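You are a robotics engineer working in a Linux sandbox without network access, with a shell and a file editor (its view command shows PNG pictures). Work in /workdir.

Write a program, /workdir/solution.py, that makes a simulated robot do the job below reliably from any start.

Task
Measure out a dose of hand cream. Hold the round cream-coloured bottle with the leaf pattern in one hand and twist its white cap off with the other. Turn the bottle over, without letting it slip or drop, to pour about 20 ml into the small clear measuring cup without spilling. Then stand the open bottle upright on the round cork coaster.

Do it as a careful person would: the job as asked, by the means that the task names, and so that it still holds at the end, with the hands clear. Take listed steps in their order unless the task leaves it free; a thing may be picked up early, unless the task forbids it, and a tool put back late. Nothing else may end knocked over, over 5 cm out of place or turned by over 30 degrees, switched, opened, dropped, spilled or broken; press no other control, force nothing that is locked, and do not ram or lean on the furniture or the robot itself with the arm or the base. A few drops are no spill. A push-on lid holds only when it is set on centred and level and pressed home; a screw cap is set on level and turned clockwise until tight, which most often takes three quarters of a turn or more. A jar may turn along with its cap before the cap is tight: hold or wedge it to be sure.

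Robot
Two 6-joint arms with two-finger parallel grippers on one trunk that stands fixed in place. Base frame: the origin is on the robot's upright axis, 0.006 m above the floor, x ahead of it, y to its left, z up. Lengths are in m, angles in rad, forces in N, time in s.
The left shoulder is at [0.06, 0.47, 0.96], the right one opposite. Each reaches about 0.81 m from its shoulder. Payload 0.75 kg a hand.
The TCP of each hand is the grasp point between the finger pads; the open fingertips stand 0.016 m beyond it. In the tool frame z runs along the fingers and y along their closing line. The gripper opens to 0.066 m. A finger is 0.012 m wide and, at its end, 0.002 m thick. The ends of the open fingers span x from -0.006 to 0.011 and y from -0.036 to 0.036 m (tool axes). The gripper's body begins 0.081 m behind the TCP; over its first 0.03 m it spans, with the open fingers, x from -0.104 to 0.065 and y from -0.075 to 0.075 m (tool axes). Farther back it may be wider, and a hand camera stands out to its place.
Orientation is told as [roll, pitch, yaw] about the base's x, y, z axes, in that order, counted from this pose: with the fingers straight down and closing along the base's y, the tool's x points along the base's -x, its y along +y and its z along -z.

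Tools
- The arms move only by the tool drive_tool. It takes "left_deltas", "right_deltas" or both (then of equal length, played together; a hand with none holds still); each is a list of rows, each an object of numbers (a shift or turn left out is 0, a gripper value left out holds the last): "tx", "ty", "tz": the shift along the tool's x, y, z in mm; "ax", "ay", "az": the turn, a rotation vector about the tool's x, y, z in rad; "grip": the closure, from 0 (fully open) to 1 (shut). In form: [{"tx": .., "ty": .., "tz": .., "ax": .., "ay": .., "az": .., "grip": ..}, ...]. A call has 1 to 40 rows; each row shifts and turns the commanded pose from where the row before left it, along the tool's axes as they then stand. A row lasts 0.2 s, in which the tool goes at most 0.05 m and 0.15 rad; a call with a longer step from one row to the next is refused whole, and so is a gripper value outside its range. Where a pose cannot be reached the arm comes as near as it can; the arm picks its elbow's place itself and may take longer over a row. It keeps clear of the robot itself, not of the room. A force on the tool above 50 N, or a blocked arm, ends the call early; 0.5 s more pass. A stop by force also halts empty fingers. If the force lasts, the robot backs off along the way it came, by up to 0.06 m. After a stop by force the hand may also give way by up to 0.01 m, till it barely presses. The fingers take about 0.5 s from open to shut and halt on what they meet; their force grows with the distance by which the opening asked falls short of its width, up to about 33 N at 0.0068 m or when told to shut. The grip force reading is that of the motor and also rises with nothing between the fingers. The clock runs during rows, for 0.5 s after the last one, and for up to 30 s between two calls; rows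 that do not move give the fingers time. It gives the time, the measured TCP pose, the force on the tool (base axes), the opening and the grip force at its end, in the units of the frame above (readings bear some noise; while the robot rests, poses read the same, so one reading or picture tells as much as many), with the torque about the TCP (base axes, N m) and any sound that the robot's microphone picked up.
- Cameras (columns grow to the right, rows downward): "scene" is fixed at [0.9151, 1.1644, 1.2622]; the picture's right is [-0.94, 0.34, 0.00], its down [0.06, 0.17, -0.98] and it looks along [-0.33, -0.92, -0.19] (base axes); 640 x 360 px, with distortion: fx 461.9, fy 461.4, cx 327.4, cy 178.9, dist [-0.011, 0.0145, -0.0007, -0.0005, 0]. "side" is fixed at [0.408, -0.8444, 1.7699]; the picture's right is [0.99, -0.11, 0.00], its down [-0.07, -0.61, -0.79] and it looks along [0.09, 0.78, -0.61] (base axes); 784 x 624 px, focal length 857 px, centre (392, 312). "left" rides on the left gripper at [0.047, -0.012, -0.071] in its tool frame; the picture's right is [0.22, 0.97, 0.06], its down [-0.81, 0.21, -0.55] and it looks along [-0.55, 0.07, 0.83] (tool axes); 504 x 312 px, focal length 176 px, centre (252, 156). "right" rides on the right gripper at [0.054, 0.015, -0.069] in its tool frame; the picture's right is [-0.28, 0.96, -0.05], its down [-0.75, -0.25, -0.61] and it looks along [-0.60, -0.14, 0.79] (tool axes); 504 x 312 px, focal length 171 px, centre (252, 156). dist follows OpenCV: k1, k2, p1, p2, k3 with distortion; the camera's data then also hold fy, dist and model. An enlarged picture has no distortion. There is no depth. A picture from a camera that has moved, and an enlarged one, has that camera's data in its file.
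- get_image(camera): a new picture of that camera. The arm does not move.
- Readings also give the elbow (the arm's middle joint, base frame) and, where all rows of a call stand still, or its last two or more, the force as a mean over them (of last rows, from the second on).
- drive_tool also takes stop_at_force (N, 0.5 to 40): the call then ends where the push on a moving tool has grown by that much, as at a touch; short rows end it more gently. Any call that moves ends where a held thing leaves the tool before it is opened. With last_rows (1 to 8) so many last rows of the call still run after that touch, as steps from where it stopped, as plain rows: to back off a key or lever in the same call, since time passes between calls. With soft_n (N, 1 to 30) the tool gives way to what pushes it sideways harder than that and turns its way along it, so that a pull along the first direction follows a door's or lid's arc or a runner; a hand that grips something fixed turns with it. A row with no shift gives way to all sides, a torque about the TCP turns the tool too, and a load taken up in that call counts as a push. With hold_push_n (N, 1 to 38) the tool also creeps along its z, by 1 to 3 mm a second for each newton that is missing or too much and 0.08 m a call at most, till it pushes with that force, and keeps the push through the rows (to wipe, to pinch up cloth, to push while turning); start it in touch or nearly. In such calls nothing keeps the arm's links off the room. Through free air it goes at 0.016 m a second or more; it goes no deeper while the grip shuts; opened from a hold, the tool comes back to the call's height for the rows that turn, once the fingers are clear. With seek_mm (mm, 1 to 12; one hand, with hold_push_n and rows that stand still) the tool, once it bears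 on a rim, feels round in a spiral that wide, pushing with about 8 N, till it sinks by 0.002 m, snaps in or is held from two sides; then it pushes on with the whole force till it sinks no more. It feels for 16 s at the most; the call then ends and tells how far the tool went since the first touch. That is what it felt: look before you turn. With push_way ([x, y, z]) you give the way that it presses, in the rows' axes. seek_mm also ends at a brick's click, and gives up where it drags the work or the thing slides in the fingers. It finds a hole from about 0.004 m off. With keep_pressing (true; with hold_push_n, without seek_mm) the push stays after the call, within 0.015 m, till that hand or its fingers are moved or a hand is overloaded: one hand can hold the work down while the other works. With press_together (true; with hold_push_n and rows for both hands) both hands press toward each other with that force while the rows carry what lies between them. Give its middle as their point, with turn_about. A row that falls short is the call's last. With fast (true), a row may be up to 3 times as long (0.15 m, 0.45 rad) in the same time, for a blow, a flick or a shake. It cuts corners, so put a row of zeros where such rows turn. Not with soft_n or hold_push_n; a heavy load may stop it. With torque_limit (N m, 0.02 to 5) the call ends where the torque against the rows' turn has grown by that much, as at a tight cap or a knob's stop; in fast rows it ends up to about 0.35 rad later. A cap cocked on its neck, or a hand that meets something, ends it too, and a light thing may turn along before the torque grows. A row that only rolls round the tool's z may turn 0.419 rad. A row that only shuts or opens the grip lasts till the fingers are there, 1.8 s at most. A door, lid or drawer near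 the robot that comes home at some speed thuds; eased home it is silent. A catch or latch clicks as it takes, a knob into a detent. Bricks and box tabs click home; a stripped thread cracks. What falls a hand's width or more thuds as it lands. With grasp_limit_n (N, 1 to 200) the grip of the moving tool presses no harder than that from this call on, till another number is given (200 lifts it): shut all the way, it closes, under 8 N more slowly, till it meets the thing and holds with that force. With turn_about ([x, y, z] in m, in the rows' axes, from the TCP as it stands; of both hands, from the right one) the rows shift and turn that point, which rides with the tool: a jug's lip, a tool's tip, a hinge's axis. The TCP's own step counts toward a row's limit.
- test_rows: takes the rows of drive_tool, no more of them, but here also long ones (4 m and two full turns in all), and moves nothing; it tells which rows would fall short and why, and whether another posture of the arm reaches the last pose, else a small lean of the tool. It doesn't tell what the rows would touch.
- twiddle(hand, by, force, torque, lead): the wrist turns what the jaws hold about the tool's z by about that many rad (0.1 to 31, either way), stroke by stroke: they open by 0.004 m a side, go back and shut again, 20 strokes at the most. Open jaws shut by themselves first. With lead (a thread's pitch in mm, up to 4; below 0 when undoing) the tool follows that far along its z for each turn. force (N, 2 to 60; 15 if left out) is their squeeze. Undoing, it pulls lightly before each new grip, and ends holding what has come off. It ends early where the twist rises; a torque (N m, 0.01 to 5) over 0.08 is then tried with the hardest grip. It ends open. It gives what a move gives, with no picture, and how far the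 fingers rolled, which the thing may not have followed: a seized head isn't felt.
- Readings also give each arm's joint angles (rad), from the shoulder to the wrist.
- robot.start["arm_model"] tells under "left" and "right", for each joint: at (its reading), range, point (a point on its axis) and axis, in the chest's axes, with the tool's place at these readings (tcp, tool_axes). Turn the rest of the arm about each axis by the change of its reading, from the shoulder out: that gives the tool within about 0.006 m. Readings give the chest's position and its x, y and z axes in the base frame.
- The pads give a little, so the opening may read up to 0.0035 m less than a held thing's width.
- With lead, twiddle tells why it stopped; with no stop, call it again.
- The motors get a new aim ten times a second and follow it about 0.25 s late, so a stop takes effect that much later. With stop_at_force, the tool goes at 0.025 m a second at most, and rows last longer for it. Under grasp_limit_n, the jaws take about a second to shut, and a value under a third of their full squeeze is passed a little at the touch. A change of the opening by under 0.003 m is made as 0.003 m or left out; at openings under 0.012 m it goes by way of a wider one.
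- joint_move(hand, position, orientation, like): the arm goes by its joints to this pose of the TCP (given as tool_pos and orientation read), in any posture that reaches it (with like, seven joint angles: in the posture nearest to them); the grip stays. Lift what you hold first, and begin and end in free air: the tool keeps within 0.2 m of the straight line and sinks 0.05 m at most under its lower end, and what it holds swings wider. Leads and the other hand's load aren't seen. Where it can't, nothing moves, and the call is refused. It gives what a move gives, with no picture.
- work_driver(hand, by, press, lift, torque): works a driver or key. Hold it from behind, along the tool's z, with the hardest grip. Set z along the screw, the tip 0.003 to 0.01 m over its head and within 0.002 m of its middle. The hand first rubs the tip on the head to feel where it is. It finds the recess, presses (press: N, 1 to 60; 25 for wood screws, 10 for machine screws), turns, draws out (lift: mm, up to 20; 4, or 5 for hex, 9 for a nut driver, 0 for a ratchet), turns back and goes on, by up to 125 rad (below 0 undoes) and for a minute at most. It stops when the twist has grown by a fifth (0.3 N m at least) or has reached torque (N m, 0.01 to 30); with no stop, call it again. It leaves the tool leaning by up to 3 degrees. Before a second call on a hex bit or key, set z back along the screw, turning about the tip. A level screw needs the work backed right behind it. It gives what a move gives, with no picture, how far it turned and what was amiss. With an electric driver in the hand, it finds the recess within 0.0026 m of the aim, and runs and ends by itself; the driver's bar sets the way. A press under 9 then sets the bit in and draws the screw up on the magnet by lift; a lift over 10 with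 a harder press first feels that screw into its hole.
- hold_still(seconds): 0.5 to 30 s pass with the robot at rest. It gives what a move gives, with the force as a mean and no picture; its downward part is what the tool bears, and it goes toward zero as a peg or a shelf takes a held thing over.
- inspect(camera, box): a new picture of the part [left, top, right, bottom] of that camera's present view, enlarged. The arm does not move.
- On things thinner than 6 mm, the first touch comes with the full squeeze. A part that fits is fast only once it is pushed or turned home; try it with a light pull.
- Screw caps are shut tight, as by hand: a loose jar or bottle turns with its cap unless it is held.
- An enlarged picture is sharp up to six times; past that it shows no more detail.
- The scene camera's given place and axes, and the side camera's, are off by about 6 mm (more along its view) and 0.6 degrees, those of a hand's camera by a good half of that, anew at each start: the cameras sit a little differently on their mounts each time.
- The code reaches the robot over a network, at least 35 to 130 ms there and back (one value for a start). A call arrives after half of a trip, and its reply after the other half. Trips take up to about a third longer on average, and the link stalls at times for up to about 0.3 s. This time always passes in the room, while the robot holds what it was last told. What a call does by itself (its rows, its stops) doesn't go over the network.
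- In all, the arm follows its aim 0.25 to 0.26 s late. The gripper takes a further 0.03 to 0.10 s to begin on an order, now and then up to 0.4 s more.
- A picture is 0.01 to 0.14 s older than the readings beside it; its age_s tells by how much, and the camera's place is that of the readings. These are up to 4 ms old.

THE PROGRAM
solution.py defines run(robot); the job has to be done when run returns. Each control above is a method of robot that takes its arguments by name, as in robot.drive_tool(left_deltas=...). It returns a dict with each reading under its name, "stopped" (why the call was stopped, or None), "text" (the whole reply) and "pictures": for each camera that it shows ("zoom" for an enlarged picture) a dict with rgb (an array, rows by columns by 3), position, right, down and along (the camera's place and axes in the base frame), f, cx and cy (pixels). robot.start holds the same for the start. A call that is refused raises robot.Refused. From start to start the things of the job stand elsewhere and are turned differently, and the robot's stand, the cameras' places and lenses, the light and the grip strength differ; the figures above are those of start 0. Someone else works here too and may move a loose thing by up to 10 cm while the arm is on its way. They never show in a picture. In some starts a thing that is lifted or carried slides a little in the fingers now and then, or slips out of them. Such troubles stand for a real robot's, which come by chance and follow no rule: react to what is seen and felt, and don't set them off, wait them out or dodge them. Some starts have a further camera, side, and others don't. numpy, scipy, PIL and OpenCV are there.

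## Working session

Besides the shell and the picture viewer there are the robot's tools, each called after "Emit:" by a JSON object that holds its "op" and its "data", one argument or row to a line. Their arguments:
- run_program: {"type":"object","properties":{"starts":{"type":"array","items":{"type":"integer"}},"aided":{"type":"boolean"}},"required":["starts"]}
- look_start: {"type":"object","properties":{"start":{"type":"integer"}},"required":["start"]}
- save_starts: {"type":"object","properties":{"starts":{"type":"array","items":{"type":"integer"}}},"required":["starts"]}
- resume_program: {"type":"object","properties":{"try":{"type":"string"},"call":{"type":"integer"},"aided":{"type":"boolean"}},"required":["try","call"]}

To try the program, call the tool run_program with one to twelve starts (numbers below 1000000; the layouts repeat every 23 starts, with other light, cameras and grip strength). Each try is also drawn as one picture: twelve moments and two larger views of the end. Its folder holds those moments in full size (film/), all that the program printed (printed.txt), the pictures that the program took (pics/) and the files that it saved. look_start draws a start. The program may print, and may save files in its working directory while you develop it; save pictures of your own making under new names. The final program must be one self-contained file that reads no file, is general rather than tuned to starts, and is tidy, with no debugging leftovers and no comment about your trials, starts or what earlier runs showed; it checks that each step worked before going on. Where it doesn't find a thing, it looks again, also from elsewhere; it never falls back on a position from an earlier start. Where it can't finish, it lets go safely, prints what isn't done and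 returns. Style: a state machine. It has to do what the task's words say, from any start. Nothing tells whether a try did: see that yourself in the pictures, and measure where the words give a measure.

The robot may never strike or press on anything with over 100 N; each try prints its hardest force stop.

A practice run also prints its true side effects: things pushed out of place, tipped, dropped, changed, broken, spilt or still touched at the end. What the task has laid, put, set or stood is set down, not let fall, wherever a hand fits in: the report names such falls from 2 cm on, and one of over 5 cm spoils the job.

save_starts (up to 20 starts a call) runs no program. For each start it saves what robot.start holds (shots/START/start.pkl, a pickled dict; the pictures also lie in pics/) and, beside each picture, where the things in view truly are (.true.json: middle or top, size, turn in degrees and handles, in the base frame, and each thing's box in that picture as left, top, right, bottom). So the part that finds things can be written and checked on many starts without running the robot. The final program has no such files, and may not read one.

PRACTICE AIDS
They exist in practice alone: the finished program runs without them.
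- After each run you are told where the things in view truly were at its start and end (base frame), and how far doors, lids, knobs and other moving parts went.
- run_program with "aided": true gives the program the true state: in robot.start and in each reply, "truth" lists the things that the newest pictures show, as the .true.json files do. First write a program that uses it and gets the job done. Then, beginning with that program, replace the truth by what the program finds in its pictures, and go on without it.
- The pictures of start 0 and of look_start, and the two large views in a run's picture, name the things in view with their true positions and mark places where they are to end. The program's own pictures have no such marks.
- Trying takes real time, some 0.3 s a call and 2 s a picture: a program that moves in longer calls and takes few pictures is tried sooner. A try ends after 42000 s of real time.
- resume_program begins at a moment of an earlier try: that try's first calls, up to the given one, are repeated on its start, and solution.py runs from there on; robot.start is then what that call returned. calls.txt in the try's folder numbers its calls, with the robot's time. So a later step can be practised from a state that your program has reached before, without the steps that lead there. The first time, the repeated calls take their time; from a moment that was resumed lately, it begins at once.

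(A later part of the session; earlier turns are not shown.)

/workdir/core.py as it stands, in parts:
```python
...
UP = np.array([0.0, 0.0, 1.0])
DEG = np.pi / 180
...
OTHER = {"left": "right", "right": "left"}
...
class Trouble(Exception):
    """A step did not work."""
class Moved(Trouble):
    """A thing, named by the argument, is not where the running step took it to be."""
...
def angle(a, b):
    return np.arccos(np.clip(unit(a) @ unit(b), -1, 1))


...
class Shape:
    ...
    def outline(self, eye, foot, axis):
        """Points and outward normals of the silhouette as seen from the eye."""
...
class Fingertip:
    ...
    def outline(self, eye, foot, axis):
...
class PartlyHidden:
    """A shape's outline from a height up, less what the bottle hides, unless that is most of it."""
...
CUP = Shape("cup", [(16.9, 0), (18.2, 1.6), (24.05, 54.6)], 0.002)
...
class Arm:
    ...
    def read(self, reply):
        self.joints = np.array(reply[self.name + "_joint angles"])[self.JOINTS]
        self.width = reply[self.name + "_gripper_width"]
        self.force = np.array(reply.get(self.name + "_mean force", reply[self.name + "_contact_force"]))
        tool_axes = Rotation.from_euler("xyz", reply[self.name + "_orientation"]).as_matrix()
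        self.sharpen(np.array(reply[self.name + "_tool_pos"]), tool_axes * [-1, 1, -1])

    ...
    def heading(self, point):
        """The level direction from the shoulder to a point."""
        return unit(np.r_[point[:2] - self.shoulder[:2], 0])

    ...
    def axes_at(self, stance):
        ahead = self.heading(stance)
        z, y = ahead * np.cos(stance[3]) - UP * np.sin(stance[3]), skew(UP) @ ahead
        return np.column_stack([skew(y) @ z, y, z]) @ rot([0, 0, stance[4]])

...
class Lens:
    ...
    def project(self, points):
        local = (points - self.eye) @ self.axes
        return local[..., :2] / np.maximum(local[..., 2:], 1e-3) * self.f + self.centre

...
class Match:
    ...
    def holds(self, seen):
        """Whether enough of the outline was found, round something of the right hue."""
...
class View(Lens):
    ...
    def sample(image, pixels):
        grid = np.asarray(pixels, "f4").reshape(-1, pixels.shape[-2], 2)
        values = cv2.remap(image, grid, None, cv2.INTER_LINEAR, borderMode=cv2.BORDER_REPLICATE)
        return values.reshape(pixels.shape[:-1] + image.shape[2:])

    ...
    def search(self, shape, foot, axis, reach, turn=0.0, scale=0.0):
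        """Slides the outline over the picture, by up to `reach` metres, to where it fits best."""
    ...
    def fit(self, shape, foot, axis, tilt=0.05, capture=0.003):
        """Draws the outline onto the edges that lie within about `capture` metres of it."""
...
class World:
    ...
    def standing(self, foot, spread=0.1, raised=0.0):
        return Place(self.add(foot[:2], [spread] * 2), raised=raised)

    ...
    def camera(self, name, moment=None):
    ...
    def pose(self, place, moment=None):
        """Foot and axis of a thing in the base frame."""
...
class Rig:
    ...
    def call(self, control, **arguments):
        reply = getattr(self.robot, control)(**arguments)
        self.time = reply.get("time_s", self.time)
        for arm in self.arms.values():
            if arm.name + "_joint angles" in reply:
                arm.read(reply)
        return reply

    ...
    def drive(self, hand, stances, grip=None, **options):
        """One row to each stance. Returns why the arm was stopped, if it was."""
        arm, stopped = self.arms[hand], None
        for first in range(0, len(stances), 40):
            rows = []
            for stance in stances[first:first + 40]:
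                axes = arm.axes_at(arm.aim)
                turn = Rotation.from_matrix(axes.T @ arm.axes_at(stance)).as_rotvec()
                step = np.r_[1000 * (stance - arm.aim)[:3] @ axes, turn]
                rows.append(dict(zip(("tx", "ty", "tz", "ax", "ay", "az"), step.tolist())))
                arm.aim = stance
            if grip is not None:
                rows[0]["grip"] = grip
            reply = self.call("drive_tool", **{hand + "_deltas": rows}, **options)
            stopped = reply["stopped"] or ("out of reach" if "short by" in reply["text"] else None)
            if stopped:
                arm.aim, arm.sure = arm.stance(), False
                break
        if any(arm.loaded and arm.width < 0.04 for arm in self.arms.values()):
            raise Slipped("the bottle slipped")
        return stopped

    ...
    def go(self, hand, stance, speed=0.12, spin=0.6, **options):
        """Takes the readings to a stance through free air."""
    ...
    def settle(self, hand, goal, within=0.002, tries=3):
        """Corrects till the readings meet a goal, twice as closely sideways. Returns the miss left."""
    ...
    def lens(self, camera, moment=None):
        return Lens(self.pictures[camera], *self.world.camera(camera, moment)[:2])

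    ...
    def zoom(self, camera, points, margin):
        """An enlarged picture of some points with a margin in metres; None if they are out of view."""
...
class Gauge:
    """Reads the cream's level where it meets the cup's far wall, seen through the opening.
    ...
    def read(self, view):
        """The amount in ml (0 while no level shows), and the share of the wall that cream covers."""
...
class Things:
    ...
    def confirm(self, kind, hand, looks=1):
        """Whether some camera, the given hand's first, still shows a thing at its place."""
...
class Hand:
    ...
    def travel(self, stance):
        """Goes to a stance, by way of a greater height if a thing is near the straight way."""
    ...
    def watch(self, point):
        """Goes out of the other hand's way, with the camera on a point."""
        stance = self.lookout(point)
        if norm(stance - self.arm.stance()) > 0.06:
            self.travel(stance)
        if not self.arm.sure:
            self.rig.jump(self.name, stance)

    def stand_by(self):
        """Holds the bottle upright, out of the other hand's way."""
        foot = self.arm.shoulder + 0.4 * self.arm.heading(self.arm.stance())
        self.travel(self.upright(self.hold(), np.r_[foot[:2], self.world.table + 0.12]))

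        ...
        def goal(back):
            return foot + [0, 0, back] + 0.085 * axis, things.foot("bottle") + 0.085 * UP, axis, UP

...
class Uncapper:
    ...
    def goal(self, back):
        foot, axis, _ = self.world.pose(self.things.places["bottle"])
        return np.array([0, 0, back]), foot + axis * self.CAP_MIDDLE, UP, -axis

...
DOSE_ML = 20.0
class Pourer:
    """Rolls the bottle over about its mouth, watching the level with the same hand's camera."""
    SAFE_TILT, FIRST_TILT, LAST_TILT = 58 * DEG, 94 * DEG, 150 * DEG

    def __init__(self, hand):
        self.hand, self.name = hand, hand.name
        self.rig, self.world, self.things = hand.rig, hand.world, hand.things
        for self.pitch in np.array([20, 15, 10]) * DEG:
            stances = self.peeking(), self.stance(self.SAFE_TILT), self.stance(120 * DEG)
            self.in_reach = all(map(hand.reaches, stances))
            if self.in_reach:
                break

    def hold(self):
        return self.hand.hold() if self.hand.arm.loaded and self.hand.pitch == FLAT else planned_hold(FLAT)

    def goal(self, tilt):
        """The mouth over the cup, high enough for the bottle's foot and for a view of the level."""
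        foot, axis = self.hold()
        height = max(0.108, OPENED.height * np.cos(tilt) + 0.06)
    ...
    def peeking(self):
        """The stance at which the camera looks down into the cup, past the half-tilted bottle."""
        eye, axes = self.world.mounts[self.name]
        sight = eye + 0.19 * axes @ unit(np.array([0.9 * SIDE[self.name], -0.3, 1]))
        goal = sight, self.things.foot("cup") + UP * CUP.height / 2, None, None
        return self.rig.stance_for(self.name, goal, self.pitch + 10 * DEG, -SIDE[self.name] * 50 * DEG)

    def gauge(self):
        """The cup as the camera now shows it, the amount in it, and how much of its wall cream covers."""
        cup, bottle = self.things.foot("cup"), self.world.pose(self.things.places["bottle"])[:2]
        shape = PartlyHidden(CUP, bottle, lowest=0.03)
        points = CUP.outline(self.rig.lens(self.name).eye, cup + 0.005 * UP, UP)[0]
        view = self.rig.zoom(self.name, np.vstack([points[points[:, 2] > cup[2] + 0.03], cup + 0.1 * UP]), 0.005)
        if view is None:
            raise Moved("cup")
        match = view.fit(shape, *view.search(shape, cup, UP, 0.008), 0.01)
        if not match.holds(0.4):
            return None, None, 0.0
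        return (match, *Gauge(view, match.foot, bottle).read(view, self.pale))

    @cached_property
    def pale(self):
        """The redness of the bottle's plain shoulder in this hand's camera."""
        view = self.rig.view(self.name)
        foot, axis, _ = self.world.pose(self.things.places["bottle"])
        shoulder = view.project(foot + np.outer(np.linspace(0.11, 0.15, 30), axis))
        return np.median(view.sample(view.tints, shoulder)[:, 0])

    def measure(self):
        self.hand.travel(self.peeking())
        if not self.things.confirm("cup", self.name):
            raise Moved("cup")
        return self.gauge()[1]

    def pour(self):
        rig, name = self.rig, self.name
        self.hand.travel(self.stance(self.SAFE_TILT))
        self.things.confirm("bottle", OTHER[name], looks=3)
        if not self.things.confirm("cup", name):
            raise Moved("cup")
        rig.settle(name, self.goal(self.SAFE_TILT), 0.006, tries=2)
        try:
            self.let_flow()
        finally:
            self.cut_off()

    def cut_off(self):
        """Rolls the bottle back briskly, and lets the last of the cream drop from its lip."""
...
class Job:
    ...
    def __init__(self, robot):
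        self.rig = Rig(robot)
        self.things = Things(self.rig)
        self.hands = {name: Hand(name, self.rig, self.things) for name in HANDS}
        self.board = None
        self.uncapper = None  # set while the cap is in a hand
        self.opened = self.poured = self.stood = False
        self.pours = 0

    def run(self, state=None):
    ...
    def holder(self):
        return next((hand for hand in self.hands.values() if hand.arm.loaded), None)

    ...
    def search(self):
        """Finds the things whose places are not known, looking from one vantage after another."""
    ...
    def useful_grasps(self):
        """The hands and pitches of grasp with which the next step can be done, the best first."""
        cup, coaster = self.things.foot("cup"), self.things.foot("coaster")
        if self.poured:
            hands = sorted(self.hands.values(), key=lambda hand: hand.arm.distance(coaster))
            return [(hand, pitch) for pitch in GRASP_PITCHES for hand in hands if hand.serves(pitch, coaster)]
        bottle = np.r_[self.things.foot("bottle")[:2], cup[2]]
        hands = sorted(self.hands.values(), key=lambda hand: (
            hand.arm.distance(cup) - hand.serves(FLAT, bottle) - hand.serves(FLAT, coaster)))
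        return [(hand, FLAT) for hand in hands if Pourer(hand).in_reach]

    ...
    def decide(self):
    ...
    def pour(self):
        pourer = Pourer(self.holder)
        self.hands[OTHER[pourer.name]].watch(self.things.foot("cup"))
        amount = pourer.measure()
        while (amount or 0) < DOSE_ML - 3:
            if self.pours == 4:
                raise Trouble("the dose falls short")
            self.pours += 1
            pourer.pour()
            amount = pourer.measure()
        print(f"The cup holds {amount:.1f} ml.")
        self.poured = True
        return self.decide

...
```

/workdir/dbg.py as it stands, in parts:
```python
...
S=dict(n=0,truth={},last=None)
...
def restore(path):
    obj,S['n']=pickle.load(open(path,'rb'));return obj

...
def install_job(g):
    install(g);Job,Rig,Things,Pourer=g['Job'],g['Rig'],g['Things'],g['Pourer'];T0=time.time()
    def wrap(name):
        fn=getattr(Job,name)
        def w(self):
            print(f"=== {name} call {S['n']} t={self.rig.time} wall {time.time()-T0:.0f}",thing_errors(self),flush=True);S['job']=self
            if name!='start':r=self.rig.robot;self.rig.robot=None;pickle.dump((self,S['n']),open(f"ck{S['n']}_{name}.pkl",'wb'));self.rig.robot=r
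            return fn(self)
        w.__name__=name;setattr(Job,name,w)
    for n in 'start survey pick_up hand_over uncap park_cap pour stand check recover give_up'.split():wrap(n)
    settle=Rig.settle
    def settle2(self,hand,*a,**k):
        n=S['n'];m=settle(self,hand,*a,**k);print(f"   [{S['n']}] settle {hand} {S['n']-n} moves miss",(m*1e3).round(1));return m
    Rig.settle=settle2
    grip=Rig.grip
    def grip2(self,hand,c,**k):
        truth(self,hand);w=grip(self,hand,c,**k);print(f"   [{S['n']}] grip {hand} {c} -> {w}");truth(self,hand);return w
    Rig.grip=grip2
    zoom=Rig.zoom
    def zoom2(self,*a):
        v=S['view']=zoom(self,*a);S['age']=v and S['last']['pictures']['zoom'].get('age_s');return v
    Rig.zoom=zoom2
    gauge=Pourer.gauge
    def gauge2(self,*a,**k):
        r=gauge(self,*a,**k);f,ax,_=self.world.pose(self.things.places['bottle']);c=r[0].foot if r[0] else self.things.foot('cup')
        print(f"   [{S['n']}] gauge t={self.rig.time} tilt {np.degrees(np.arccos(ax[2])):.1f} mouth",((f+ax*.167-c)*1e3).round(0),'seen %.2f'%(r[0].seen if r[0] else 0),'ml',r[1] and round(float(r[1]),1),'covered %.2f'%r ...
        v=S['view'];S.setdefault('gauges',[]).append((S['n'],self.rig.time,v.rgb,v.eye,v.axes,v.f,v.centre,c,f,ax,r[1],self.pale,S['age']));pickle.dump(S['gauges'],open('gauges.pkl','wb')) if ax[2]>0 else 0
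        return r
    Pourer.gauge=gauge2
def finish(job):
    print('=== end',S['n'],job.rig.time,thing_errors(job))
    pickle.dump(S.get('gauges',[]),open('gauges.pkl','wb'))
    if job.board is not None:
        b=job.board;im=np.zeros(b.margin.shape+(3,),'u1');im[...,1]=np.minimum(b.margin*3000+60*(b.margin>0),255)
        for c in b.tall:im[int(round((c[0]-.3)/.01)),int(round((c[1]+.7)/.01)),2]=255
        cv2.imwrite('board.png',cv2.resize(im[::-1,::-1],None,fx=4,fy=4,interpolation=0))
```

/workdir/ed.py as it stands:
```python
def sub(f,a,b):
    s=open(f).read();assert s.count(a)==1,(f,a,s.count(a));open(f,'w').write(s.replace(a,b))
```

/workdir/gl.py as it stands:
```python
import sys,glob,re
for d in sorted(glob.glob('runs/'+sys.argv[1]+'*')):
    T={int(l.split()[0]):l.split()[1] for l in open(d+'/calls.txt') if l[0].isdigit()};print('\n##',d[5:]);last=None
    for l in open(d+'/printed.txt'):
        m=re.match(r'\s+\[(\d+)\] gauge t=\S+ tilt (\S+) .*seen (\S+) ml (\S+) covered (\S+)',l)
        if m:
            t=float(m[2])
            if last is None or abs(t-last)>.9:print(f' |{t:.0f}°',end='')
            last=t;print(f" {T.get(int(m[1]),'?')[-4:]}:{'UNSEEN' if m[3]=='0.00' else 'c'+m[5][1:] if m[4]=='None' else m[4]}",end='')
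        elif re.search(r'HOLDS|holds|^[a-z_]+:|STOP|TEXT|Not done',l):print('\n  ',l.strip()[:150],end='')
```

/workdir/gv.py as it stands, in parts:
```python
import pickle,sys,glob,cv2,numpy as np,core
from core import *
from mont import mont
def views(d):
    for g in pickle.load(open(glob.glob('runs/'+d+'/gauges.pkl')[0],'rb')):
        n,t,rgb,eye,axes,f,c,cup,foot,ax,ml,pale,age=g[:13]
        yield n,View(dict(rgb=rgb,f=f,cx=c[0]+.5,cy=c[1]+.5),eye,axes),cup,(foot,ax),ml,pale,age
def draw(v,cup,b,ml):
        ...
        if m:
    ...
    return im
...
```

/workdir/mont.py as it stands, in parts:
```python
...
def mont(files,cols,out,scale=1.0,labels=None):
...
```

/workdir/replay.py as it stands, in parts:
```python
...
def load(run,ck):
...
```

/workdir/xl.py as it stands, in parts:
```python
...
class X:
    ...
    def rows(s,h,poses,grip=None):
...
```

```bash
cd /workdir && cat ed.py && python3 - <<'E'
from ed import sub
sub('src/j_pour.py','''        return (match, *Gauge(view, match.foot, bottle).read(view, self.pale))

    @cached_property
    def pale(self):
        """The redness of the bottle's plain shoulder in this hand's camera."""
        view = self.rig.view(self.name)
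        foot, axis, _ = self.world.pose(self.things.places["bottle"])
        shoulder = view.project(foot + np.outer(np.linspace(0.11, 0.15, 30), axis))
        return np.median(view.sample(view.tints, shoulder)[:, 0])
''','''        return (match, *Gauge(view, match.foot, bottle).read(view))
''')
sub('dbg.py','r[1],self.pale,','r[1],0,')
sub('src/e_rig.py','''            rows = []
            for stance in stances[first:first + 40]:
                axes = arm.axes_at(arm.aim)
                turn = Rotation.from_matrix(axes.T @ arm.axes_at(stance)).as_rotvec()
                step = np.r_[1000 * (stance - arm.aim)[:3] @ axes, turn]
                rows.append(dict(zip(("tx", "ty", "tz", "ax", "ay", "az"), step.tolist())))
                arm.aim = stance
            if grip is not None:
                rows[0]["grip"] = grip
            reply = self.call("drive_tool", **{hand + "_deltas": rows}, **options)
''','''            rows, aim = [], arm.aim
            for stance in stances[first:first + 40]:
                axes = arm.axes_at(aim)
                turn = Rotation.from_matrix(axes.T @ arm.axes_at(stance)).as_rotvec()
                step = np.r_[1000 * (stance - aim)[:3] @ axes, turn]
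                rows.append(dict(zip(("tx", "ty", "tz", "ax", "ay", "az"), step.tolist())))
                aim = stance
            if grip is not None:
                rows[0]["grip"] = grip
            reply = self.call("drive_tool", **{hand + "_deltas": rows}, **options)
            arm.aim = aim
''')
E
sed -i "s/if m\[4\]=='None' else/if m[4] in('None','0.0') else/" gl.py
cat src/[a-k]_*.py > core.py
cat > solution.py <<'E'
import sys; sys.path.insert(0,'/workdir')
import core,dbg,os
from core import *
dbg.install_job(vars(core))
def run(robot):
    job=dbg.restore('/workdir/runs/018_start2/ck99_pour.pkl');job.rig.robot=robot;rig=job.rig
    p=Pourer(job.holder);name=p.name;arm=p.hand.arm
    job.hands[OTHER[name]].watch(job.things.foot("cup"))
    p.measure()
    def let_flow():
        tilt=102*DEG
        while tilt<125*DEG:
            tilt+=3*DEG;rig.go(name,p.stance(tilt),spin=0.7)
            for k in range(8):
                m,a,c=p.gauge()
                if c>.03:
                    p.onset=tilt
                    for k in range(25):
                        if p.gauge()[1]>4:return
                        time.sleep(.15)
                    return
                time.sleep(.6)
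    p.let_flow=let_flow
    p.pour();print('HOLDS',p.measure())
    def dab(tilt,rows):
        t0=92*DEG
        p.hand.travel(p.stance(p.SAFE_TILT));rig.go(name,p.stance(t0),spin=.7)
        lag=arm.aim-p.stance(t0)
        up=[p.stance(t)+lag for t in np.linspace(t0,tilt,4)[1:]]
        way=[p.stance(t)+lag+[0,0,.022,0,0] for t in np.linspace(tilt,p.SAFE_TILT,int(abs(tilt-p.SAFE_TILT)/.33)+2)[1:]]
        rig.drive(name,up+up[-1:]*rows+way+way[-1:]*3,fast=True)
        a=p.measure();print('HOLDS dab',round(tilt/DEG),rows,round(a,1));return a
    for k in range(8):
        if dab(p.onset+k*DEG,k+1)>30:break
    dbg.finish(job);print(' '*3000)
E
```

```text
def sub(f,a,b):
    s=open(f).read();assert s.count(a)==1,(f,a,s.count(a));open(f,'w').write(s.replace(a,b))
```

Emit:
{"op": "resume_program", "data": {
  "try": "018_start2",
  "call": 99,
  "aided": true
}}

```text
start 2: the program ran to its end; ended at 238 s after 95 calls; force stops 0; side effects: cream pump tipped; cream pump is still touched; picture: runs/020_start2/film.png
truly, at the start (base frame, m): hand cream bottle middle [0.463, -0.482, 0.963], turned 91.0 degrees; measuring cup middle [0.756, -0.508, 0.906], turned 55.0 degrees; cork coaster middle [0.558, -0.392, 0.881], turned -101.0 degrees; lid middle [0.463, -0.482, 1.042], turned 91.0 degrees; rechargeable lantern middle [0.484, 0.249, 0.994], turned -40.0 degrees; lantern switch middle [0.452, 0.211, 0.914], turned to -7.0 degrees (shut -7.0, open 7.0)
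truly, at the end (base frame, m): hand cream bottle middle [0.76, -0.452, 1.036], turned 68.0 degrees; measuring cup middle [0.756, -0.508, 0.906], turned 55.0 degrees; cork coaster middle [0.558, -0.392, 0.881], turned -101.0 degrees; second sideboard drawer middle [0.57, -0.323, 0.741], slid to 0.0 (shut 0.0, open 0.288); rechargeable lantern middle [0.484, 0.249, 0.994], turned -40.0 degrees; lantern switch middle [0.452, 0.211, 0.914], turned to -7.0 degrees (shut -7.0, open 7.0); radio middle [0.792, -0.869, 0.975], turned -67.0 degrees
truly, parts that move: lantern switch turns from -7 (shut) to 7 (open) degrees: -7 at the start, -7 to -7 on the way, -7 at the end; second sideboard drawer slides from 0 (shut) to 288 (open) mm: 0 at the start, 0 to 0 on the way, 0 at the end; third sideboard drawer slides from 0 (shut) to 288 (open) mm: 0 at the start, 0 to 0 on the way, 0 at the end; first sideboard drawer slides from 0 (shut) to 288 (open) mm: 0 at the start, 0 to 0 on the way, 0 at the end
```

```bash
cd /workdir && python3 gl.py 020
```

```text
## 020_start2
 |48° 39.1:c.01 |105° 45.2:c.01 45.9:c.00 46.7:c.01 47.5:c.00 48.3:c.01 49.0:c.00 49.8:c.00 50.5:c.01 |108° 52.5:c.02 53.3:c.02 54.1:c.01 54.8:c.02 55.6:c.02 56.3:c.02 57.1:c.02 57.9:c.02 |111° 59.4:c.01 60.2:c.03 61.0:c.05 61.2:c.06 61.5:c.07 61.8:c.09 62.1:c.05 62.5:c.06 62.8:c.04 63.1:c.08 63.4:1.4 63.8:3.5 64.1:4.7 |49° 67.8:9.6
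   HOLDS 9.556776319134453 76.0:10.2
   HOLDS dab 111 1 10.2 84.3:10.1
   HOLDS dab 112 2 10.1 92.6:10.2
   HOLDS dab 113 3 10.2 01.0:12.9
   HOLDS dab 114 4 12.9 09.8:16.4
   HOLDS dab 115 5 16.4 18.9:20.8
   HOLDS dab 116 6 20.8 28.4:27.2
   HOLDS dab 117 7 27.2 37.9:34.6
   HOLDS dab 118 8 34.6
```

```bash
cd /workdir && python3 - <<'E'
s=open('src/j_pour.py').read()
head=s[:s.index('    def gauge(self):')]
head=head.replace('''    SAFE_TILT, FIRST_TILT, LAST_TILT = 58 * DEG, 94 * DEG, 150 * DEG
''','''    SAFE_TILT, FIRST_TILT, LAST_TILT = 58 * DEG, 100 * DEG, 150 * DEG
    AFTERFLOW_S = 0.95  # cream keeps arriving for this long after the picture that ends a pour
''').replace('''hand.rig, hand.world, hand.things
        for self.pitch in np.array([20, 15, 10]) * DEG:
            stances = self.peeking(), self.stance(self.SAFE_TILT), self.stance(120 * DEG)
            self.in_reach = all(map(hand.reaches, stances))
            if self.in_reach:
                break
''','''hand.rig, hand.world, hand.things
        self.pitch = None
        self.tilt = self.FIRST_TILT  # the farthest so far
        self.pours = 0

    def plan(self):
        """Chooses the pitch of the fingers. Returns whether the cup is in reach."""
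        for self.pitch in np.array([20, 15, 10]) * DEG:
            stances = self.peeking(), self.stance(self.SAFE_TILT), self.stance(120 * DEG)
            if all(map(self.hand.reaches, stances)):
                return True
        return False
''')
tail='''    def gauge(self):
        """The amount in the cup, and the share of its wall that cream covers."""
        cup, bottle = self.things.foot("cup"), self.world.pose(self.things.places["bottle"])[:2]
        shape = PartlyHidden(CUP, bottle, lowest=0.03)
        points = CUP.outline(self.rig.lens(self.name).eye, cup + 0.005 * UP, UP)[0]
        points = np.vstack([points[points[:, 2] > cup[2] + 0.03], cup + 0.1 * UP])
        for _ in range(3):
            view = self.rig.zoom(self.name, points, 0.005)
            match = view and view.fit(shape, *view.search(shape, cup, UP, 0.008), 0.01)
            if match and match.holds(0.4):
                return Gauge(view, match.foot, bottle).read(view)
        raise Moved("cup")

    def measure(self):
        """The amount in the cup, from a clear view with the cream at rest."""
        self.hand.travel(self.peeking())
        if not self.things.confirm("cup", self.name):
            raise Moved("cup")
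        return self.gauge()[0]

    def line_up(self):
        """Brings the mouth of the half-tilted bottle over the cup."""
        self.hand.travel(self.stance(self.SAFE_TILT))
        self.things.confirm("bottle", OTHER[self.name], looks=3)
        if not self.things.confirm("cup", self.name):
            raise Moved("cup")
        self.rig.settle(self.name, self.goal(self.SAFE_TILT), 0.006, tries=2)

    def cut_off(self, dip=()):
        """Rolls the bottle back briskly, after a row at each tilt of a dip, and lets its lip drain."""
        now = angle(self.world.pose(self.things.places["bottle"])[1], UP)
        lag, last = self.hand.arm.aim - self.stance(now), np.r_[now, dip][-1]
        back = np.linspace(last, self.SAFE_TILT, int(abs(last - self.SAFE_TILT) / 0.33) + 2)[1:]
        way = [self.stance(tilt) + lag for tilt in dip]
        way += [self.stance(tilt) + lag + [0, 0, 0.022, 0, 0] for tilt in back]
        self.rig.drive(self.name, way + way[-1:] * 3, fast=True)

    def tilt_on(self, degrees):
        self.tilt += degrees * DEG
        if self.tilt > self.LAST_TILT:
            raise Trouble("too little cream comes out")
        return self.stance(self.tilt)

    def pour(self):
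        """Pours the whole dose into the empty cup."""
        if self.pours == 2:
            raise Trouble("no cream shows in the cup")
        self.line_up()
        try:
            self.let_flow(self.start_flow())
        finally:
            self.cut_off()
        self.pours += 1

    def start_flow(self):
        """Tilts on slowly till cream runs. Returns the time that a picture takes.

        Pictures carry no clock, but each step is 0.7 s of motion and two such trips to the robot.
        """
        times, covers = [], []
        while not covers or covers[-1] < min(np.median(covers) + 0.025, 0.08):
            self.rig.go(self.name, self.tilt_on(0.8), spin=0.7)
            times.append(self.rig.time)
            covers.append(self.gauge()[1])
        trips = np.r_[0.13, (np.diff(times) - 0.7) / 2]
        return max(trips[trips < np.median(trips) + 0.06].mean(), 0.05)

    def let_flow(self, trip):
        """Returns when what is still to come will make up the dose, or if no level shows."""
        clock = tilted = seen = self.rig.time
        readings = []
        while clock < seen + (1 if readings else 5):
            amount, clock = self.gauge()[0], clock + trip
            if not amount:
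                continue
            readings, seen = [r for r in readings if r[0] > clock - 1.3] + [(clock, amount)], clock
            rate = np.polyfit(*np.transpose(readings), 1)[0] if len(readings) > 3 else 0
            if amount + self.AFTERFLOW_S * np.clip(rate, 0, 11) >= DOSE_ML:
                return
            if len(readings) > 3 and rate < 1 and clock > tilted + 2:
                self.rig.go(self.name, self.tilt_on(1.5))
                clock = tilted = seen = self.rig.time

    def top_up(self):
        """Adds a few millilitres with a short dip of the mouth."""
        self.line_up()
        self.tilt_on(1.2)
        try:
            self.rig.go(self.name, self.stance(self.tilt - 20 * DEG), spin=0.7)
            self.gauge()
        except Trouble:
            self.cut_off()
            raise
        self.cut_off(self.tilt + np.array([-13, -6, 1, 1, 1, 1, 1]) * DEG)
'''
open('src/j_pour.py','w').write(head+tail)
from ed import sub
sub('src/k_job.py','''        self.pours = 0
''','')
sub('src/k_job.py','''        self.board = None
''','''        self.pourers = {name: Pourer(hand) for name, hand in self.hands.items()}
        self.board = None
''')
sub('src/k_job.py','Pourer(hand).in_reach','self.pourers[hand.name].plan()')
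sub('src/k_job.py','''        pourer = Pourer(self.holder)
''','''        pourer = self.pourers[self.holder.name]
''')
sub('src/k_job.py','''        while (amount or 0) < DOSE_ML - 3:
            if self.pours == 4:
                raise Trouble("the dose falls short")
            self.pours += 1
            pourer.pour()
''','''        while amount < DOSE_ML - 2:
            if amount:
                pourer.top_up()
            else:
                pourer.pour()
''')
s=open('dbg.py').read()
a=s.index("    gauge=Pourer.gauge");b=s.index("def finish")
s=s[:a]+'''    Gauge=g['Gauge'];ginit=Gauge.__init__
    def ginit2(self,lens,cup,bottle):S['cup']=cup;ginit(self,lens,cup,bottle)
    Gauge.__init__=ginit2
    gauge=Pourer.gauge
    def gauge2(self,*a,**k):
        n0=S['n'];r=gauge(self,*a,**k);f,ax,_=self.world.pose(self.things.places['bottle']);c=S['cup']
        print(f"   [{S['n']}] gauge t={self.rig.time} tilt {np.degrees(np.arccos(ax[2])):.1f} mouth",((f+ax*.167-c)*1e3).round(0),'seen %d'%(S['n']-n0),'ml',round(float(r[0]),1),'covered %.2f'%r[1],f'wall {time.time()-T0:.0f}',flush=True)
        v=S['view'];S.setdefault('gauges',[]).append((S['n'],self.rig.time,v.rgb,v.eye,v.axes,v.f,v.centre,c,f,ax,r[0],0,S['age']))
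        return r
    Pourer.gauge=gauge2
'''+s[b:]
open('dbg.py','w').write(s)
E
cat > gl.py <<'E'
import sys,glob,re
for d in sorted(glob.glob('runs/'+sys.argv[1]+'*')):
    T={int(l.split()[0]):float(l.split()[1]) for l in open(d+'/calls.txt') if l[0].isdigit()};print('\n##',d[5:],end=' ');last=None;lt=-9
    L=open(d+'/printed.txt').read().split('\n')
    for i,l in enumerate(L):
        m=re.match(r'\s+\[(\d+)\] gauge t=\S+ tilt (\S+) .*seen (\S+) ml (\S+) covered (\S+)',l)
        if m:
            t=float(m[2]);now=T.get(int(m[1]),0)
            if m[3]!='1':print(' RETRY',end='')
            if t>70 and m[4]=='0.0' and float(m[5])<.02:continue
            if now-lt<.45 and 'gauge' in L[i+1]:continue
            if last is None or abs(t-last)>.5:print(f' |{t:.0f}°',end='')
            last=t;lt=now;print(f" {now%100:.1f}:{'c'+m[5][2:] if m[4]=='0.0' else m[4]}",end='')
        elif re.search(r'HOLDS|holds|^[a-z_]+:|STOP|TEXT|Not done|Error',l):print('\n  ',l.strip()[:150],end='')
E
cat src/[a-k]_*.py > core.py
cat > dev_cal.py <<'E'
import sys; sys.path.insert(0,'/workdir')
import core,dbg,os
from core import *
dbg.install_job(vars(core))
def run(robot):
    job=dbg.restore('/workdir/runs/018_start2/ck99_pour.pkl');job.rig.robot=robot;rig=job.rig
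    job.pourers={n:Pourer(h) for n,h in job.hands.items()};job.decide()
    p=job.pourers[job.holder.name]
    if not os.path.exists('/workdir/cal_done'):
        open('/workdir/cal_done','w');job.pour()
        rig.call('hold_still',seconds=10);print('HOLDS',p.measure())
    c=job.things.foot('cup');job.holder.stand_by()
    job.things.places['cup']=rig.world.standing(c-.13*p.hand.arm.heading(c),.001,.06)
    p.hand.travel(p.stance(58*DEG));rig.go(p.name,p.stance(110*DEG));rig.go(p.name,p.stance(155*DEG))
    for k in range(3):rig.call('hold_still',seconds=20)
    rig.view('scene')
    dbg.finish(job);print(' '*3000)
E
cp dev_cal.py solution.py; rm -f cal_done
```

```text
(no output)
```

Emit:
{"op": "resume_program", "data": {
  "try": "018_start2",
  "call": 99,
  "aided": true
}}

```text
start 2: the program crashed; ended at 171 s after 106 calls; force stops 0; side effects: cream pump tipped; cream pump is still touched; picture: runs/021_start2/film.png
truly, at the start (base frame, m): hand cream bottle middle [0.463, -0.482, 0.963], turned 91.0 degrees; measuring cup middle [0.756, -0.508, 0.906], turned 55.0 degrees; cork coaster middle [0.558, -0.392, 0.881], turned -101.0 degrees; lid middle [0.463, -0.482, 1.042], turned 91.0 degrees; rechargeable lantern middle [0.484, 0.249, 0.994], turned -40.0 degrees; lantern switch middle [0.452, 0.211, 0.914], turned to -7.0 degrees (shut -7.0, open 7.0)
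truly, at the end (base frame, m): hand cream bottle middle [0.76, -0.45, 1.035], turned 68.0 degrees; measuring cup middle [0.756, -0.508, 0.906], turned 55.0 degrees; cork coaster middle [0.558, -0.392, 0.881], turned -101.0 degrees; second sideboard drawer middle [0.57, -0.323, 0.741], slid to 0.0 (shut 0.0, open 0.288); rechargeable lantern middle [0.484, 0.249, 0.994], turned -40.0 degrees; lantern switch middle [0.452, 0.211, 0.914], turned to -7.0 degrees (shut -7.0, open 7.0); radio middle [0.792, -0.869, 0.975], turned -67.0 degrees
truly, parts that move: lantern switch turns from -7 (shut) to 7 (open) degrees: -7 at the start, -7 to -7 on the way, -7 at the end; second sideboard drawer slides from 0 (shut) to 288 (open) mm: 0 at the start, 0 to 0 on the way, 0 at the end; third sideboard drawer slides from 0 (shut) to 288 (open) mm: 0 at the start, 0 to 0 on the way, 0 at the end; first sideboard drawer slides from 0 (shut) to 288 (open) mm: 0 at the start, 0 to 0 on the way, 0 at the end
.7 mouth [  0.  -0. 108.] seen 1 ml 0.0 covered 0.38 wall 1784
   [185] gauge t=160.0 tilt 101.7 mouth [  0.  -0. 107.] seen 1 ml 0.0 covered 0.37 wall 1786
   [186] gauge t=160.0 tilt 101.7 mouth [  0.  -0. 107.] seen 1 ml 0.0 covered 0.36 wall 1788
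   [187] gauge t=160.0 tilt 101.7 mouth [  0.  -0. 107.] seen 1 ml 0.0 covered 0.40 wall 1789
   [188] gauge t=160.0 tilt 101.7 mouth [  0.  -0. 107.] seen 1 ml 0.0 covered 0.36 wall 1791
   [189] gauge t=160.0 tilt 101.7 mouth [  0.  -0. 108.] seen 1 ml 0.0 covered 0.37 wall 1793
   [190] gauge t=160.0 tilt 101.7 mouth [  0.  -0. 108.] seen 1 ml 0.0 covered 0.37 wall 1794
   [191] gauge t=160.0 tilt 101.7 mouth [  0.  -0. 108.] seen 1 ml 0.0 covered 0.39 wall 1796
   [192] gauge t=160.0 tilt 101.7 mouth [  0.  -0. 108.] seen 1 ml 0.0 covered 0.36 wall 1798
   [193] gauge t=160.0 tilt 101.7 mouth [  0.  -1. 107.] seen 1 ml 0.0 covered 0.00 wall 1800
   [194] gauge t=160.0 tilt 101.7 mouth [  1.  -1. 107.] seen 1 ml 0.0 covered 0.00 wall 1802
   [195] gauge t=160.0 tilt 101.7 mouth [  0.  -1. 107.] seen 1 ml 0.0 covered 0.00 wall 1803
   [196] gauge t=160.0 tilt 101.7 mouth [  0.  -1. 107.] seen 1 ml 0.0 covered 0.00 wall 1805
   [197] gauge t=160.0 tilt 101.7 mouth [  0.  -1. 107.] seen 1 ml 0.0 covered 0.00 wall 1806
   [198] gauge t=160.0 tilt 101.7 mouth [  0.  -1. 107.] seen 1 ml 0.0 covered 0.00 wall 1808
   [199] gauge t=160.0 tilt 101.7 mouth [  0.  -1. 107.] seen 1 ml 0.0 covered 0.00 wall 1810
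   [200] gauge t=160.0 tilt 101.7 mouth [  0.  -1. 107.] seen 1 ml 0.0 covered 0.00 wall 1811
   [201] gauge t=160.0 tilt 101.7 mouth [  0.  -1. 107.] seen 1 ml 0.0 covered 0.00 wall 1813
   [204] spot right cup share 1.00 seen 1.00 surprise 0.9 doubt 0.5 moved [-0.1 -0.2 -0.2]
   [205] gauge t=170.2 tilt 48.9 mouth [ 21.  -5. 210.] seen 1 ml 0.0 covered 0.00 wall 2069
Traceback (most recent call last):
  File "solution.py", line 10, in run
    open('/workdir/cal_done','w');job.pour()
                                  ~~~~~~~~^^
  File "/workdir/dbg.py", line 68, in w
    return fn(self)
  File "/workdir/core.py", line 1555, in pour
    pourer.pour()
    ~~~~~~~~~~~^^
  File "/workdir/core.py", line 1341, in pour
    raise Trouble("no cream shows in the cup")
core.Trouble: no cream shows in the cup
```

Emit:
{"op": "resume_program", "data": {
  "try": "018_start2",
  "call": 99,
  "aided": true
}}

```text
start 2: the simulator could not run this start; take another
```

```bash
cd /workdir && python3 gl.py '02[12]'
```

```text
## 021_start2  |48° 39.1:c01 |101° 45.1:c36 45.6:c36 46.2:c33 46.7:c36 47.2:c32 47.7:c38 |48° 55.5:c00 |102° 60.1:c40 60.7:c42 61.2:c42 61.7:c41 62.2:c37 62.7:c39 63.2:c37 63.7:c37 64.3:c36 64.8:c37 65.3:c36 |49° 70.7:c00Traceback (most recent call last):
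  File "/workdir/gl.py", line 3, in <module>
    T={int(l.split()[0]):float(l.split()[1]) for l in open(d+'/calls.txt') if l[0].isdigit()};print('\n##',d[5:],end=' ');last=None;lt=-9
                                                      ~~~~^^^^^^^^^^^^^^^^
FileNotFoundError: [Errno 2] No such file or directory: 'runs/022_start2/calls.txt'
```

```bash
cd /workdir && ls runs/022_start2; sort -k4 -n -r runs/021_start2/wall.txt | head -8; echo; sort -k4 -n -r runs/020_start2/wall.txt | head -4; uptime; free -m | head -2; ps aux --sort=-%cpu | head -5 | cut -c1-150; df -h /workdir | tail -1; ls runs/021_start2 runs/021_start2/pics | head -30 | tr '\n' ' '; cat replay.py
```

```text
dbg
joints.txt
printed.txt
solution.py
wall.txt
161 drive_tool 160.0 139.9
152 drive_tool 153.7 133.0
202 drive_tool 168.8 129.1
111 drive_tool 145.0 115.1
153 drive_tool 155.2 93.4
203 drive_tool 170.2 79.2
156 drive_tool 157.0 69.6
104 drive_tool 140.6 48.2

191 drive_tool 236.0 544.3
185 drive_tool 226.6 497.5
179 drive_tool 217.1 479.4
173 drive_tool 208.0 462.1
 04:02:00 up 11:09,  0 users,  load average: 0.00, 0.00, 0.00
               total        used        free      shared  buff/cache   available
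Mem:            3984         315        3731          13         123        3669
USER       PID %CPU %MEM    VSZ   RSS TTY      STAT START   TIME COMMAND
root         1  0.2  0.3  65404 13484 ?        S<Ll Jan04   1:38 /process_api --firecracker-init --addr 0.0.0.0:2024 --max-ws-buffer-size 32768 --bloc
root      6556  0.0  0.0      0     0 ?        I    04:01   0:00 [kdamond.0]
root      6372  0.0  0.0      0     0 ?        I    02:16   0:00 [kworker/1:3-cgroup_pidlist_destroy]
/dev/vda        252G  3.6G   78G   5% /
runs/021_start2: calls.txt ck99_pour.pkl dbg film film.png joints.txt pics printed.txt solution.py wall.txt  runs/021_start2/pics: 122_zoom.json 122_zoom.png 123_zoom.json 123_zoom.png 126_zoom.json 126_zoom.png 127_zoom.json 127_zoom.png 128_zoom.json 128_zoom.png 129_zoom.json 129_zoom.png 130_zoom.json 130_zoom.png 133_zoom.json 133_zoom.png 134_zoom.json import pickle,json,glob,cv2,numpy as np,core,time
from core import *
np.set_printoptions(precision=3,suppress=True,linewidth=200)
def load(run,ck):
    job,n=pickle.load(open(glob.glob(f'runs/{run}/ck{ck}_*.pkl')[0],'rb'));return job
def view(job,run,n,cam):
    f=glob.glob(f'runs/{run}/pics/{n:03d}_*.json')[0];p=json.load(open(f));p['rgb']=cv2.imread(f[:-4]+'png')[...,::-1]
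    rig=job.rig
    if cam in HANDS:
        (eye,axes),(m,ma)=picture_pose(p),rig.world.mounts[cam];arm=rig.arms[cam]
        tcp,ta=eye-axes@ma.T@m,axes@ma.T
        pitch=np.arctan2(-ta[2,2],ta[:,2]@arm.heading(tcp));r=arm.axes_at(np.r_[tcp,pitch,0]).T@ta
        arm.joints=arm.joints_at(np.r_[tcp,pitch,np.arctan2(r[1,0],r[0,0])])
        for _ in range(30):arm.sharpen(tcp,ta)
    return View(p,*rig.world.camera(cam)[:2],cam,rig.world.now())
def draw(m):
    im=m.view.rgb[...,::-1].copy()
    for u in m.view.contour(m.shape,m.foot,m.axis)[1]: cv2.circle(im,tuple(np.round(u*8).astype(int)),9,(0,255,0),-1,cv2.LINE_AA,3)
    return im
```

```bash
cd /workdir && for r in 018_start2 019_start7 020_start2 021_start2 022_start2; do echo -n "$r: "; awk '{n[$2]++;s[$2]+=$4; if($4>m[$2])m[$2]=$4} END{for(k in n)printf "%s n=%d mean=%.1f max=%.0f; ",k,n[k],s[k]/n[k],m[k]; print ""}' runs/$r/wall.txt; done; grep drive runs/020_start2/wall.txt | awk '{printf "%.0f ",$4}'; echo; grep drive runs/021_start2/wall.txt | awk '{printf "%.0f ",$4}'; echo; cat runs/022_start2/wall.txt; tail -3 runs/022_start2/printed.txt | cut -c1-300; grep drive runs/018_start2/wall.txt | awk '{printf "%.0f ",$4}'; ls -la --time-style=full-iso runs/02[012]_start2/{solution.py,printed.txt} | cut -c30-; tail -3 runs/021_start2/calls.txt; sed -n 98,104p runs/021_start2/calls.txt
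```

```text
018_start2: get_image n=15 mean=1.2 max=2; drive_tool n=65 mean=16.4 max=117; inspect n=83 mean=4.3 max=14; joint_move n=2 mean=2.9 max=3; 
019_start7: get_image n=15 mean=1.0 max=5; drive_tool n=69 mean=18.0 max=183; inspect n=74 mean=2.5 max=15; joint_move n=2 mean=2.8 max=3; 
020_start2: drive_tool n=41 mean=166.5 max=544; inspect n=54 mean=20.4 max=92; 
021_start2: drive_tool n=11 mean=76.1 max=140; inspect n=95 mean=5.3 max=33; 
022_start2: drive_tool n=4 mean=234.4 max=402; 
19 4 45 6 132 12 22 247 93 105 219 208 74 88 153 276 101 80 186 331 95 108 177 326 82 93 168 462 102 104 192 479 95 142 215 498 114 114 191 544 124 
20 4 48 5 115 133 93 70 140 129 79 
100 drive_tool 137.0 159.1
101 drive_tool 140.1 149.2
102 drive_tool 142.9 227.0
103 drive_tool 145.6 402.4
2 2 11 8 15 12 10 16 5 6 6 2 3 3 3 6 8 6 22 5 12 13 13 5 5 6 5 7 34 9 6 5 5 6 21 117 41 11 4 6 11 7 21 4 39 4 62 35 4 18 40 30 11 44 107 34 68 6 5 5 4 5 5 6 8  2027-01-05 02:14:05.895678280 +0000 runs/020_start2/printed.txt
 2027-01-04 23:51:06.533172090 +0000 runs/020_start2/solution.py
 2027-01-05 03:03:01.148617370 +0000 runs/021_start2/printed.txt
 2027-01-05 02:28:31.484942277 +0000 runs/021_start2/solution.py
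 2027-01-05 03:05:40.553358644 +0000 runs/022_start2/printed.txt
 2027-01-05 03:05:40.211887874 +0000 runs/022_start2/solution.py
203 170.2 s drive_tool
204 170.4 s inspect
205 170.7 s inspect
98 131.8 s drive_tool
99 133.3 s drive_tool
100 137.8 s drive_tool
101 138.7 s drive_tool
102 138.8 s inspect
103 139.1 s inspect
104 140.6 s drive_tool
```

```bash
cd /workdir && ls runs/021_start2/pics/*.png | sed 's/.*\///;s/_zoom.png//' | tr '\n' ' '; python3 - <<'E'
import cv2,glob
from mont import mont
F=sorted(glob.glob('runs/021_start2/pics/*.png'))
mont([cv2.resize(cv2.imread(F[i]),(420,260),interpolation=cv2.INTER_AREA) for i in (1,8,-14,-5)],2,'v/a.png',labels=[F[i][-12:] for i in (1,8,-14,-5)])
E
```

```text
122 123 126 127 128 129 130 133 134 135 136 137 138 139 140 141 142 143 144 145 146 147 148 149 150 152 153 154 155 156 157 158 159 160 161 162 163 164 165 166 167 168 169 170 171 172 173 176 177 180 181 182 183 185 186 187 188 189 190 191 192 193 194 195 196 197 198 199 200 201 202 203 204 205 206 207 208 209 210 211 212 213 214 215 217 218 219 220 221 222 223 224 225 228 229 
```

View /workdir/v/a.png

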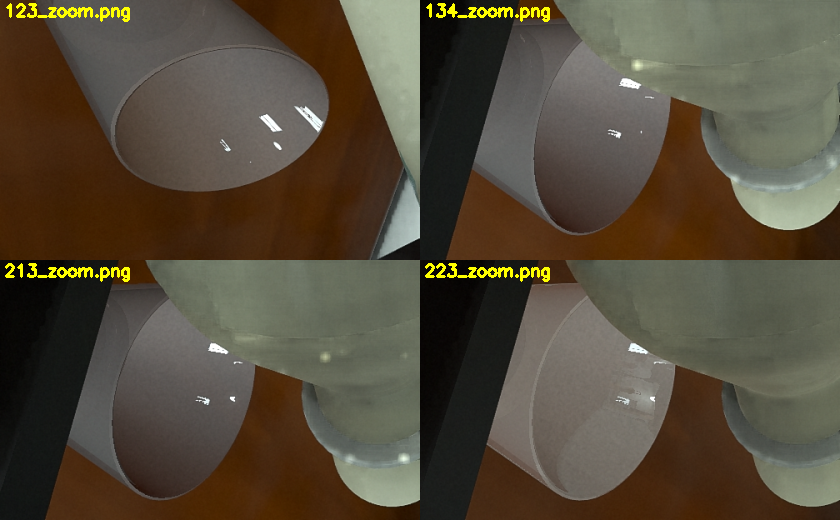

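```bash
cd /workdir && cat runs/021_start2/pics/213_zoom.json | tr -d ' \n' | cut -c1-500; echo; cat runs/021_start2/pics/223_zoom.json | tr -d ' \n'| cut -c1-500; echo; cat > t25.py <<'E'
from gv import *
for d in sorted(glob.glob('runs/*/gauges.pkl')):
    d=d.split('/')[1];o=[]
    try:
      for n,v,cup,b,ml,pale,age in views(d):
        G=Gauge(v,cup,b);t=v.sample(v.tints,G.pixels);dry=G.open&(G.HEIGHTS[:,None]>.042)
        if dry.sum()>50:o.append((np.exp(np.median(t[dry][:,2])),np.subtract(*np.percentile(t[dry][:,0],[85,15]))))
    except Exception as e:print(d,'ERR');continue
    if o:o=np.array(o);print(d,len(o),'G %.0f-%.0f'%(o[:,0].min(),o[:,0].max()),'redspread %.2f-%.2f'%(o[:,1].min(),o[:,1].max()))
E
python3 t25.py
```

```text
{"position":[0.7166,-0.3938,1.0602],"right":[0.4068,-0.4771,0.7791],"down":[-0.6165,-0.7727,-0.1513],"along":[0.6742,-0.4187,-0.6084],"f":742.2,"cx":391.4,"cy":-249.6,"age_s":0.034}

{"position":[0.7166,-0.3938,1.0602],"right":[0.4068,-0.4771,0.7791],"down":[-0.6165,-0.7727,-0.1513],"along":[0.6742,-0.4187,-0.6084],"f":742.2,"cx":391.4,"cy":-249.6,"age_s":0.023}

016_start0 ERR
016_start20 ERR
017_start13 ERR
017_start2 ERR
017_start6 ERR
017_start9 ERR
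018_start13 20 G 86-112 redspread 0.02-0.11
018_start18 24 G 97-124 redspread 0.02-0.05
018_start2 26 G 96-124 redspread 0.02-0.04
018_start6 20 G 106-125 redspread 0.03-0.12
018_start9 31 G 84-106 redspread 0.02-0.05
019_start11 23 G 85-104 redspread 0.02-0.12
019_start12 19 G 104-118 redspread 0.02-0.03
019_start16 28 G 52-110 redspread 0.03-0.11
019_start19 10 G 104-146 redspread 0.03-0.08
019_start5 21 G 105-125 redspread 0.01-0.04
019_start7 13 G 94-118 redspread 0.02-0.08
020_start2 39 G 71-129 redspread 0.02-0.11
```

```bash
cd /workdir && python3 - <<'E'
from gv import *
o=[]
for n,v,cup,b,ml,pale,age in views('020_start2'):
    G=Gauge(v,cup,b);t=v.sample(v.tints,G.pixels);dry=G.open&(G.HEIGHTS[:,None]>.042);o.append('%.0f'%np.exp(np.median(t[dry][:,2])))
print(*o)
E
python3 gv.py 3 020_start2:0,12,29,30,35,37
```

```text
102 81 94 77 85 90 129 124 120 96 82 91 82 85 87 89 80 89 82 83 81 84 81 83 79 84 83 82 71 79 109 107 113 106 100 95 101 85 85
```

View /workdir/v/a.png

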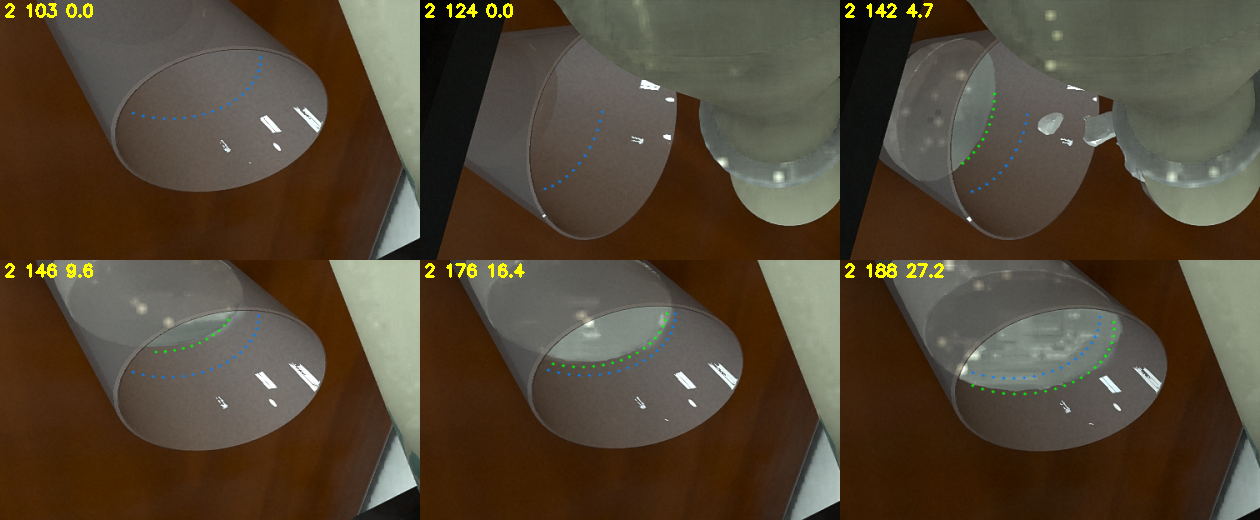

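```bash
cd /workdir && cat > t26.py <<'E'
from replay import *
job=load('018_start2',99);T=job.things;out=[]
for n in (123,133,140,150,161,170,177,186,200,213,223,229):
    v=view(job,'021_start2',n,'right');cup=T.foot('cup');b=job.rig.world.pose(T.places['bottle'])[:2]
    sh=PartlyHidden(CUP,b,.03);m=v.fit(sh,*v.search(sh,cup,UP,.008),.01);print(n,round(m.seen,2),m.holds(.4),end='; ')
    if m.holds(.4):out.append((n,0,v.rgb,v.eye,v.axes,v.f,v.centre,m.foot,*b,0.,0,0))
pickle.dump(out,open('runs/021_start2/gauges.pkl','wb'))
E
python3 t26.py; cat > t27.py <<'E'
from gv import *
ims=[]
for d,ix in (('021_start2',(1,-2)),('020_start2',(22,29,35)),('018_start13',(-10,-2,-1)),('018_start6',(-11,-2,-1)),('018_start9',(-16,-2)),('019_start12',(0,2)),('019_start7',(-2,))):
    V=list(views(d))
    for i in ix:
        n,v,cup,b,*_=V[i];G=Gauge(v,cup,b);t=v.sample(cv2.GaussianBlur(v.tints,(0,0),1.2),G.pixels);dry=G.open&(G.HEIGHTS[:,None]>.038)
        r,y,l=np.moveaxis(t-np.median(t[dry],0),-1,0)
        col=[np.clip(v.sample(v.rgb,G.pixels)[...,::-1]*1.4,0,255).astype('u1')]
        for f in (-r/.15,-(.4*r-.6*y)/.06):
            col.append(cv2.applyColorMap(np.clip(128+127*f,0,255).astype('u1'),cv2.COLORMAP_JET))
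        ims.append(np.vstack([cv2.resize((c*G.open[...,None])[::-1],(82,176),interpolation=0) for c in col]))
cv2.imwrite('v/a.png',np.hstack(ims))
E
python3 t27.py
```

```text
123 0.99 True; 133 1.0 True; 140 1.0 True; 150 1.0 True; 161 1.0 True; 170 1.0 True; 177 1.0 True; 186 1.0 True; 200 1.0 True; 213 1.0 True; 223 1.0 True; 229 1.0 True; 
```

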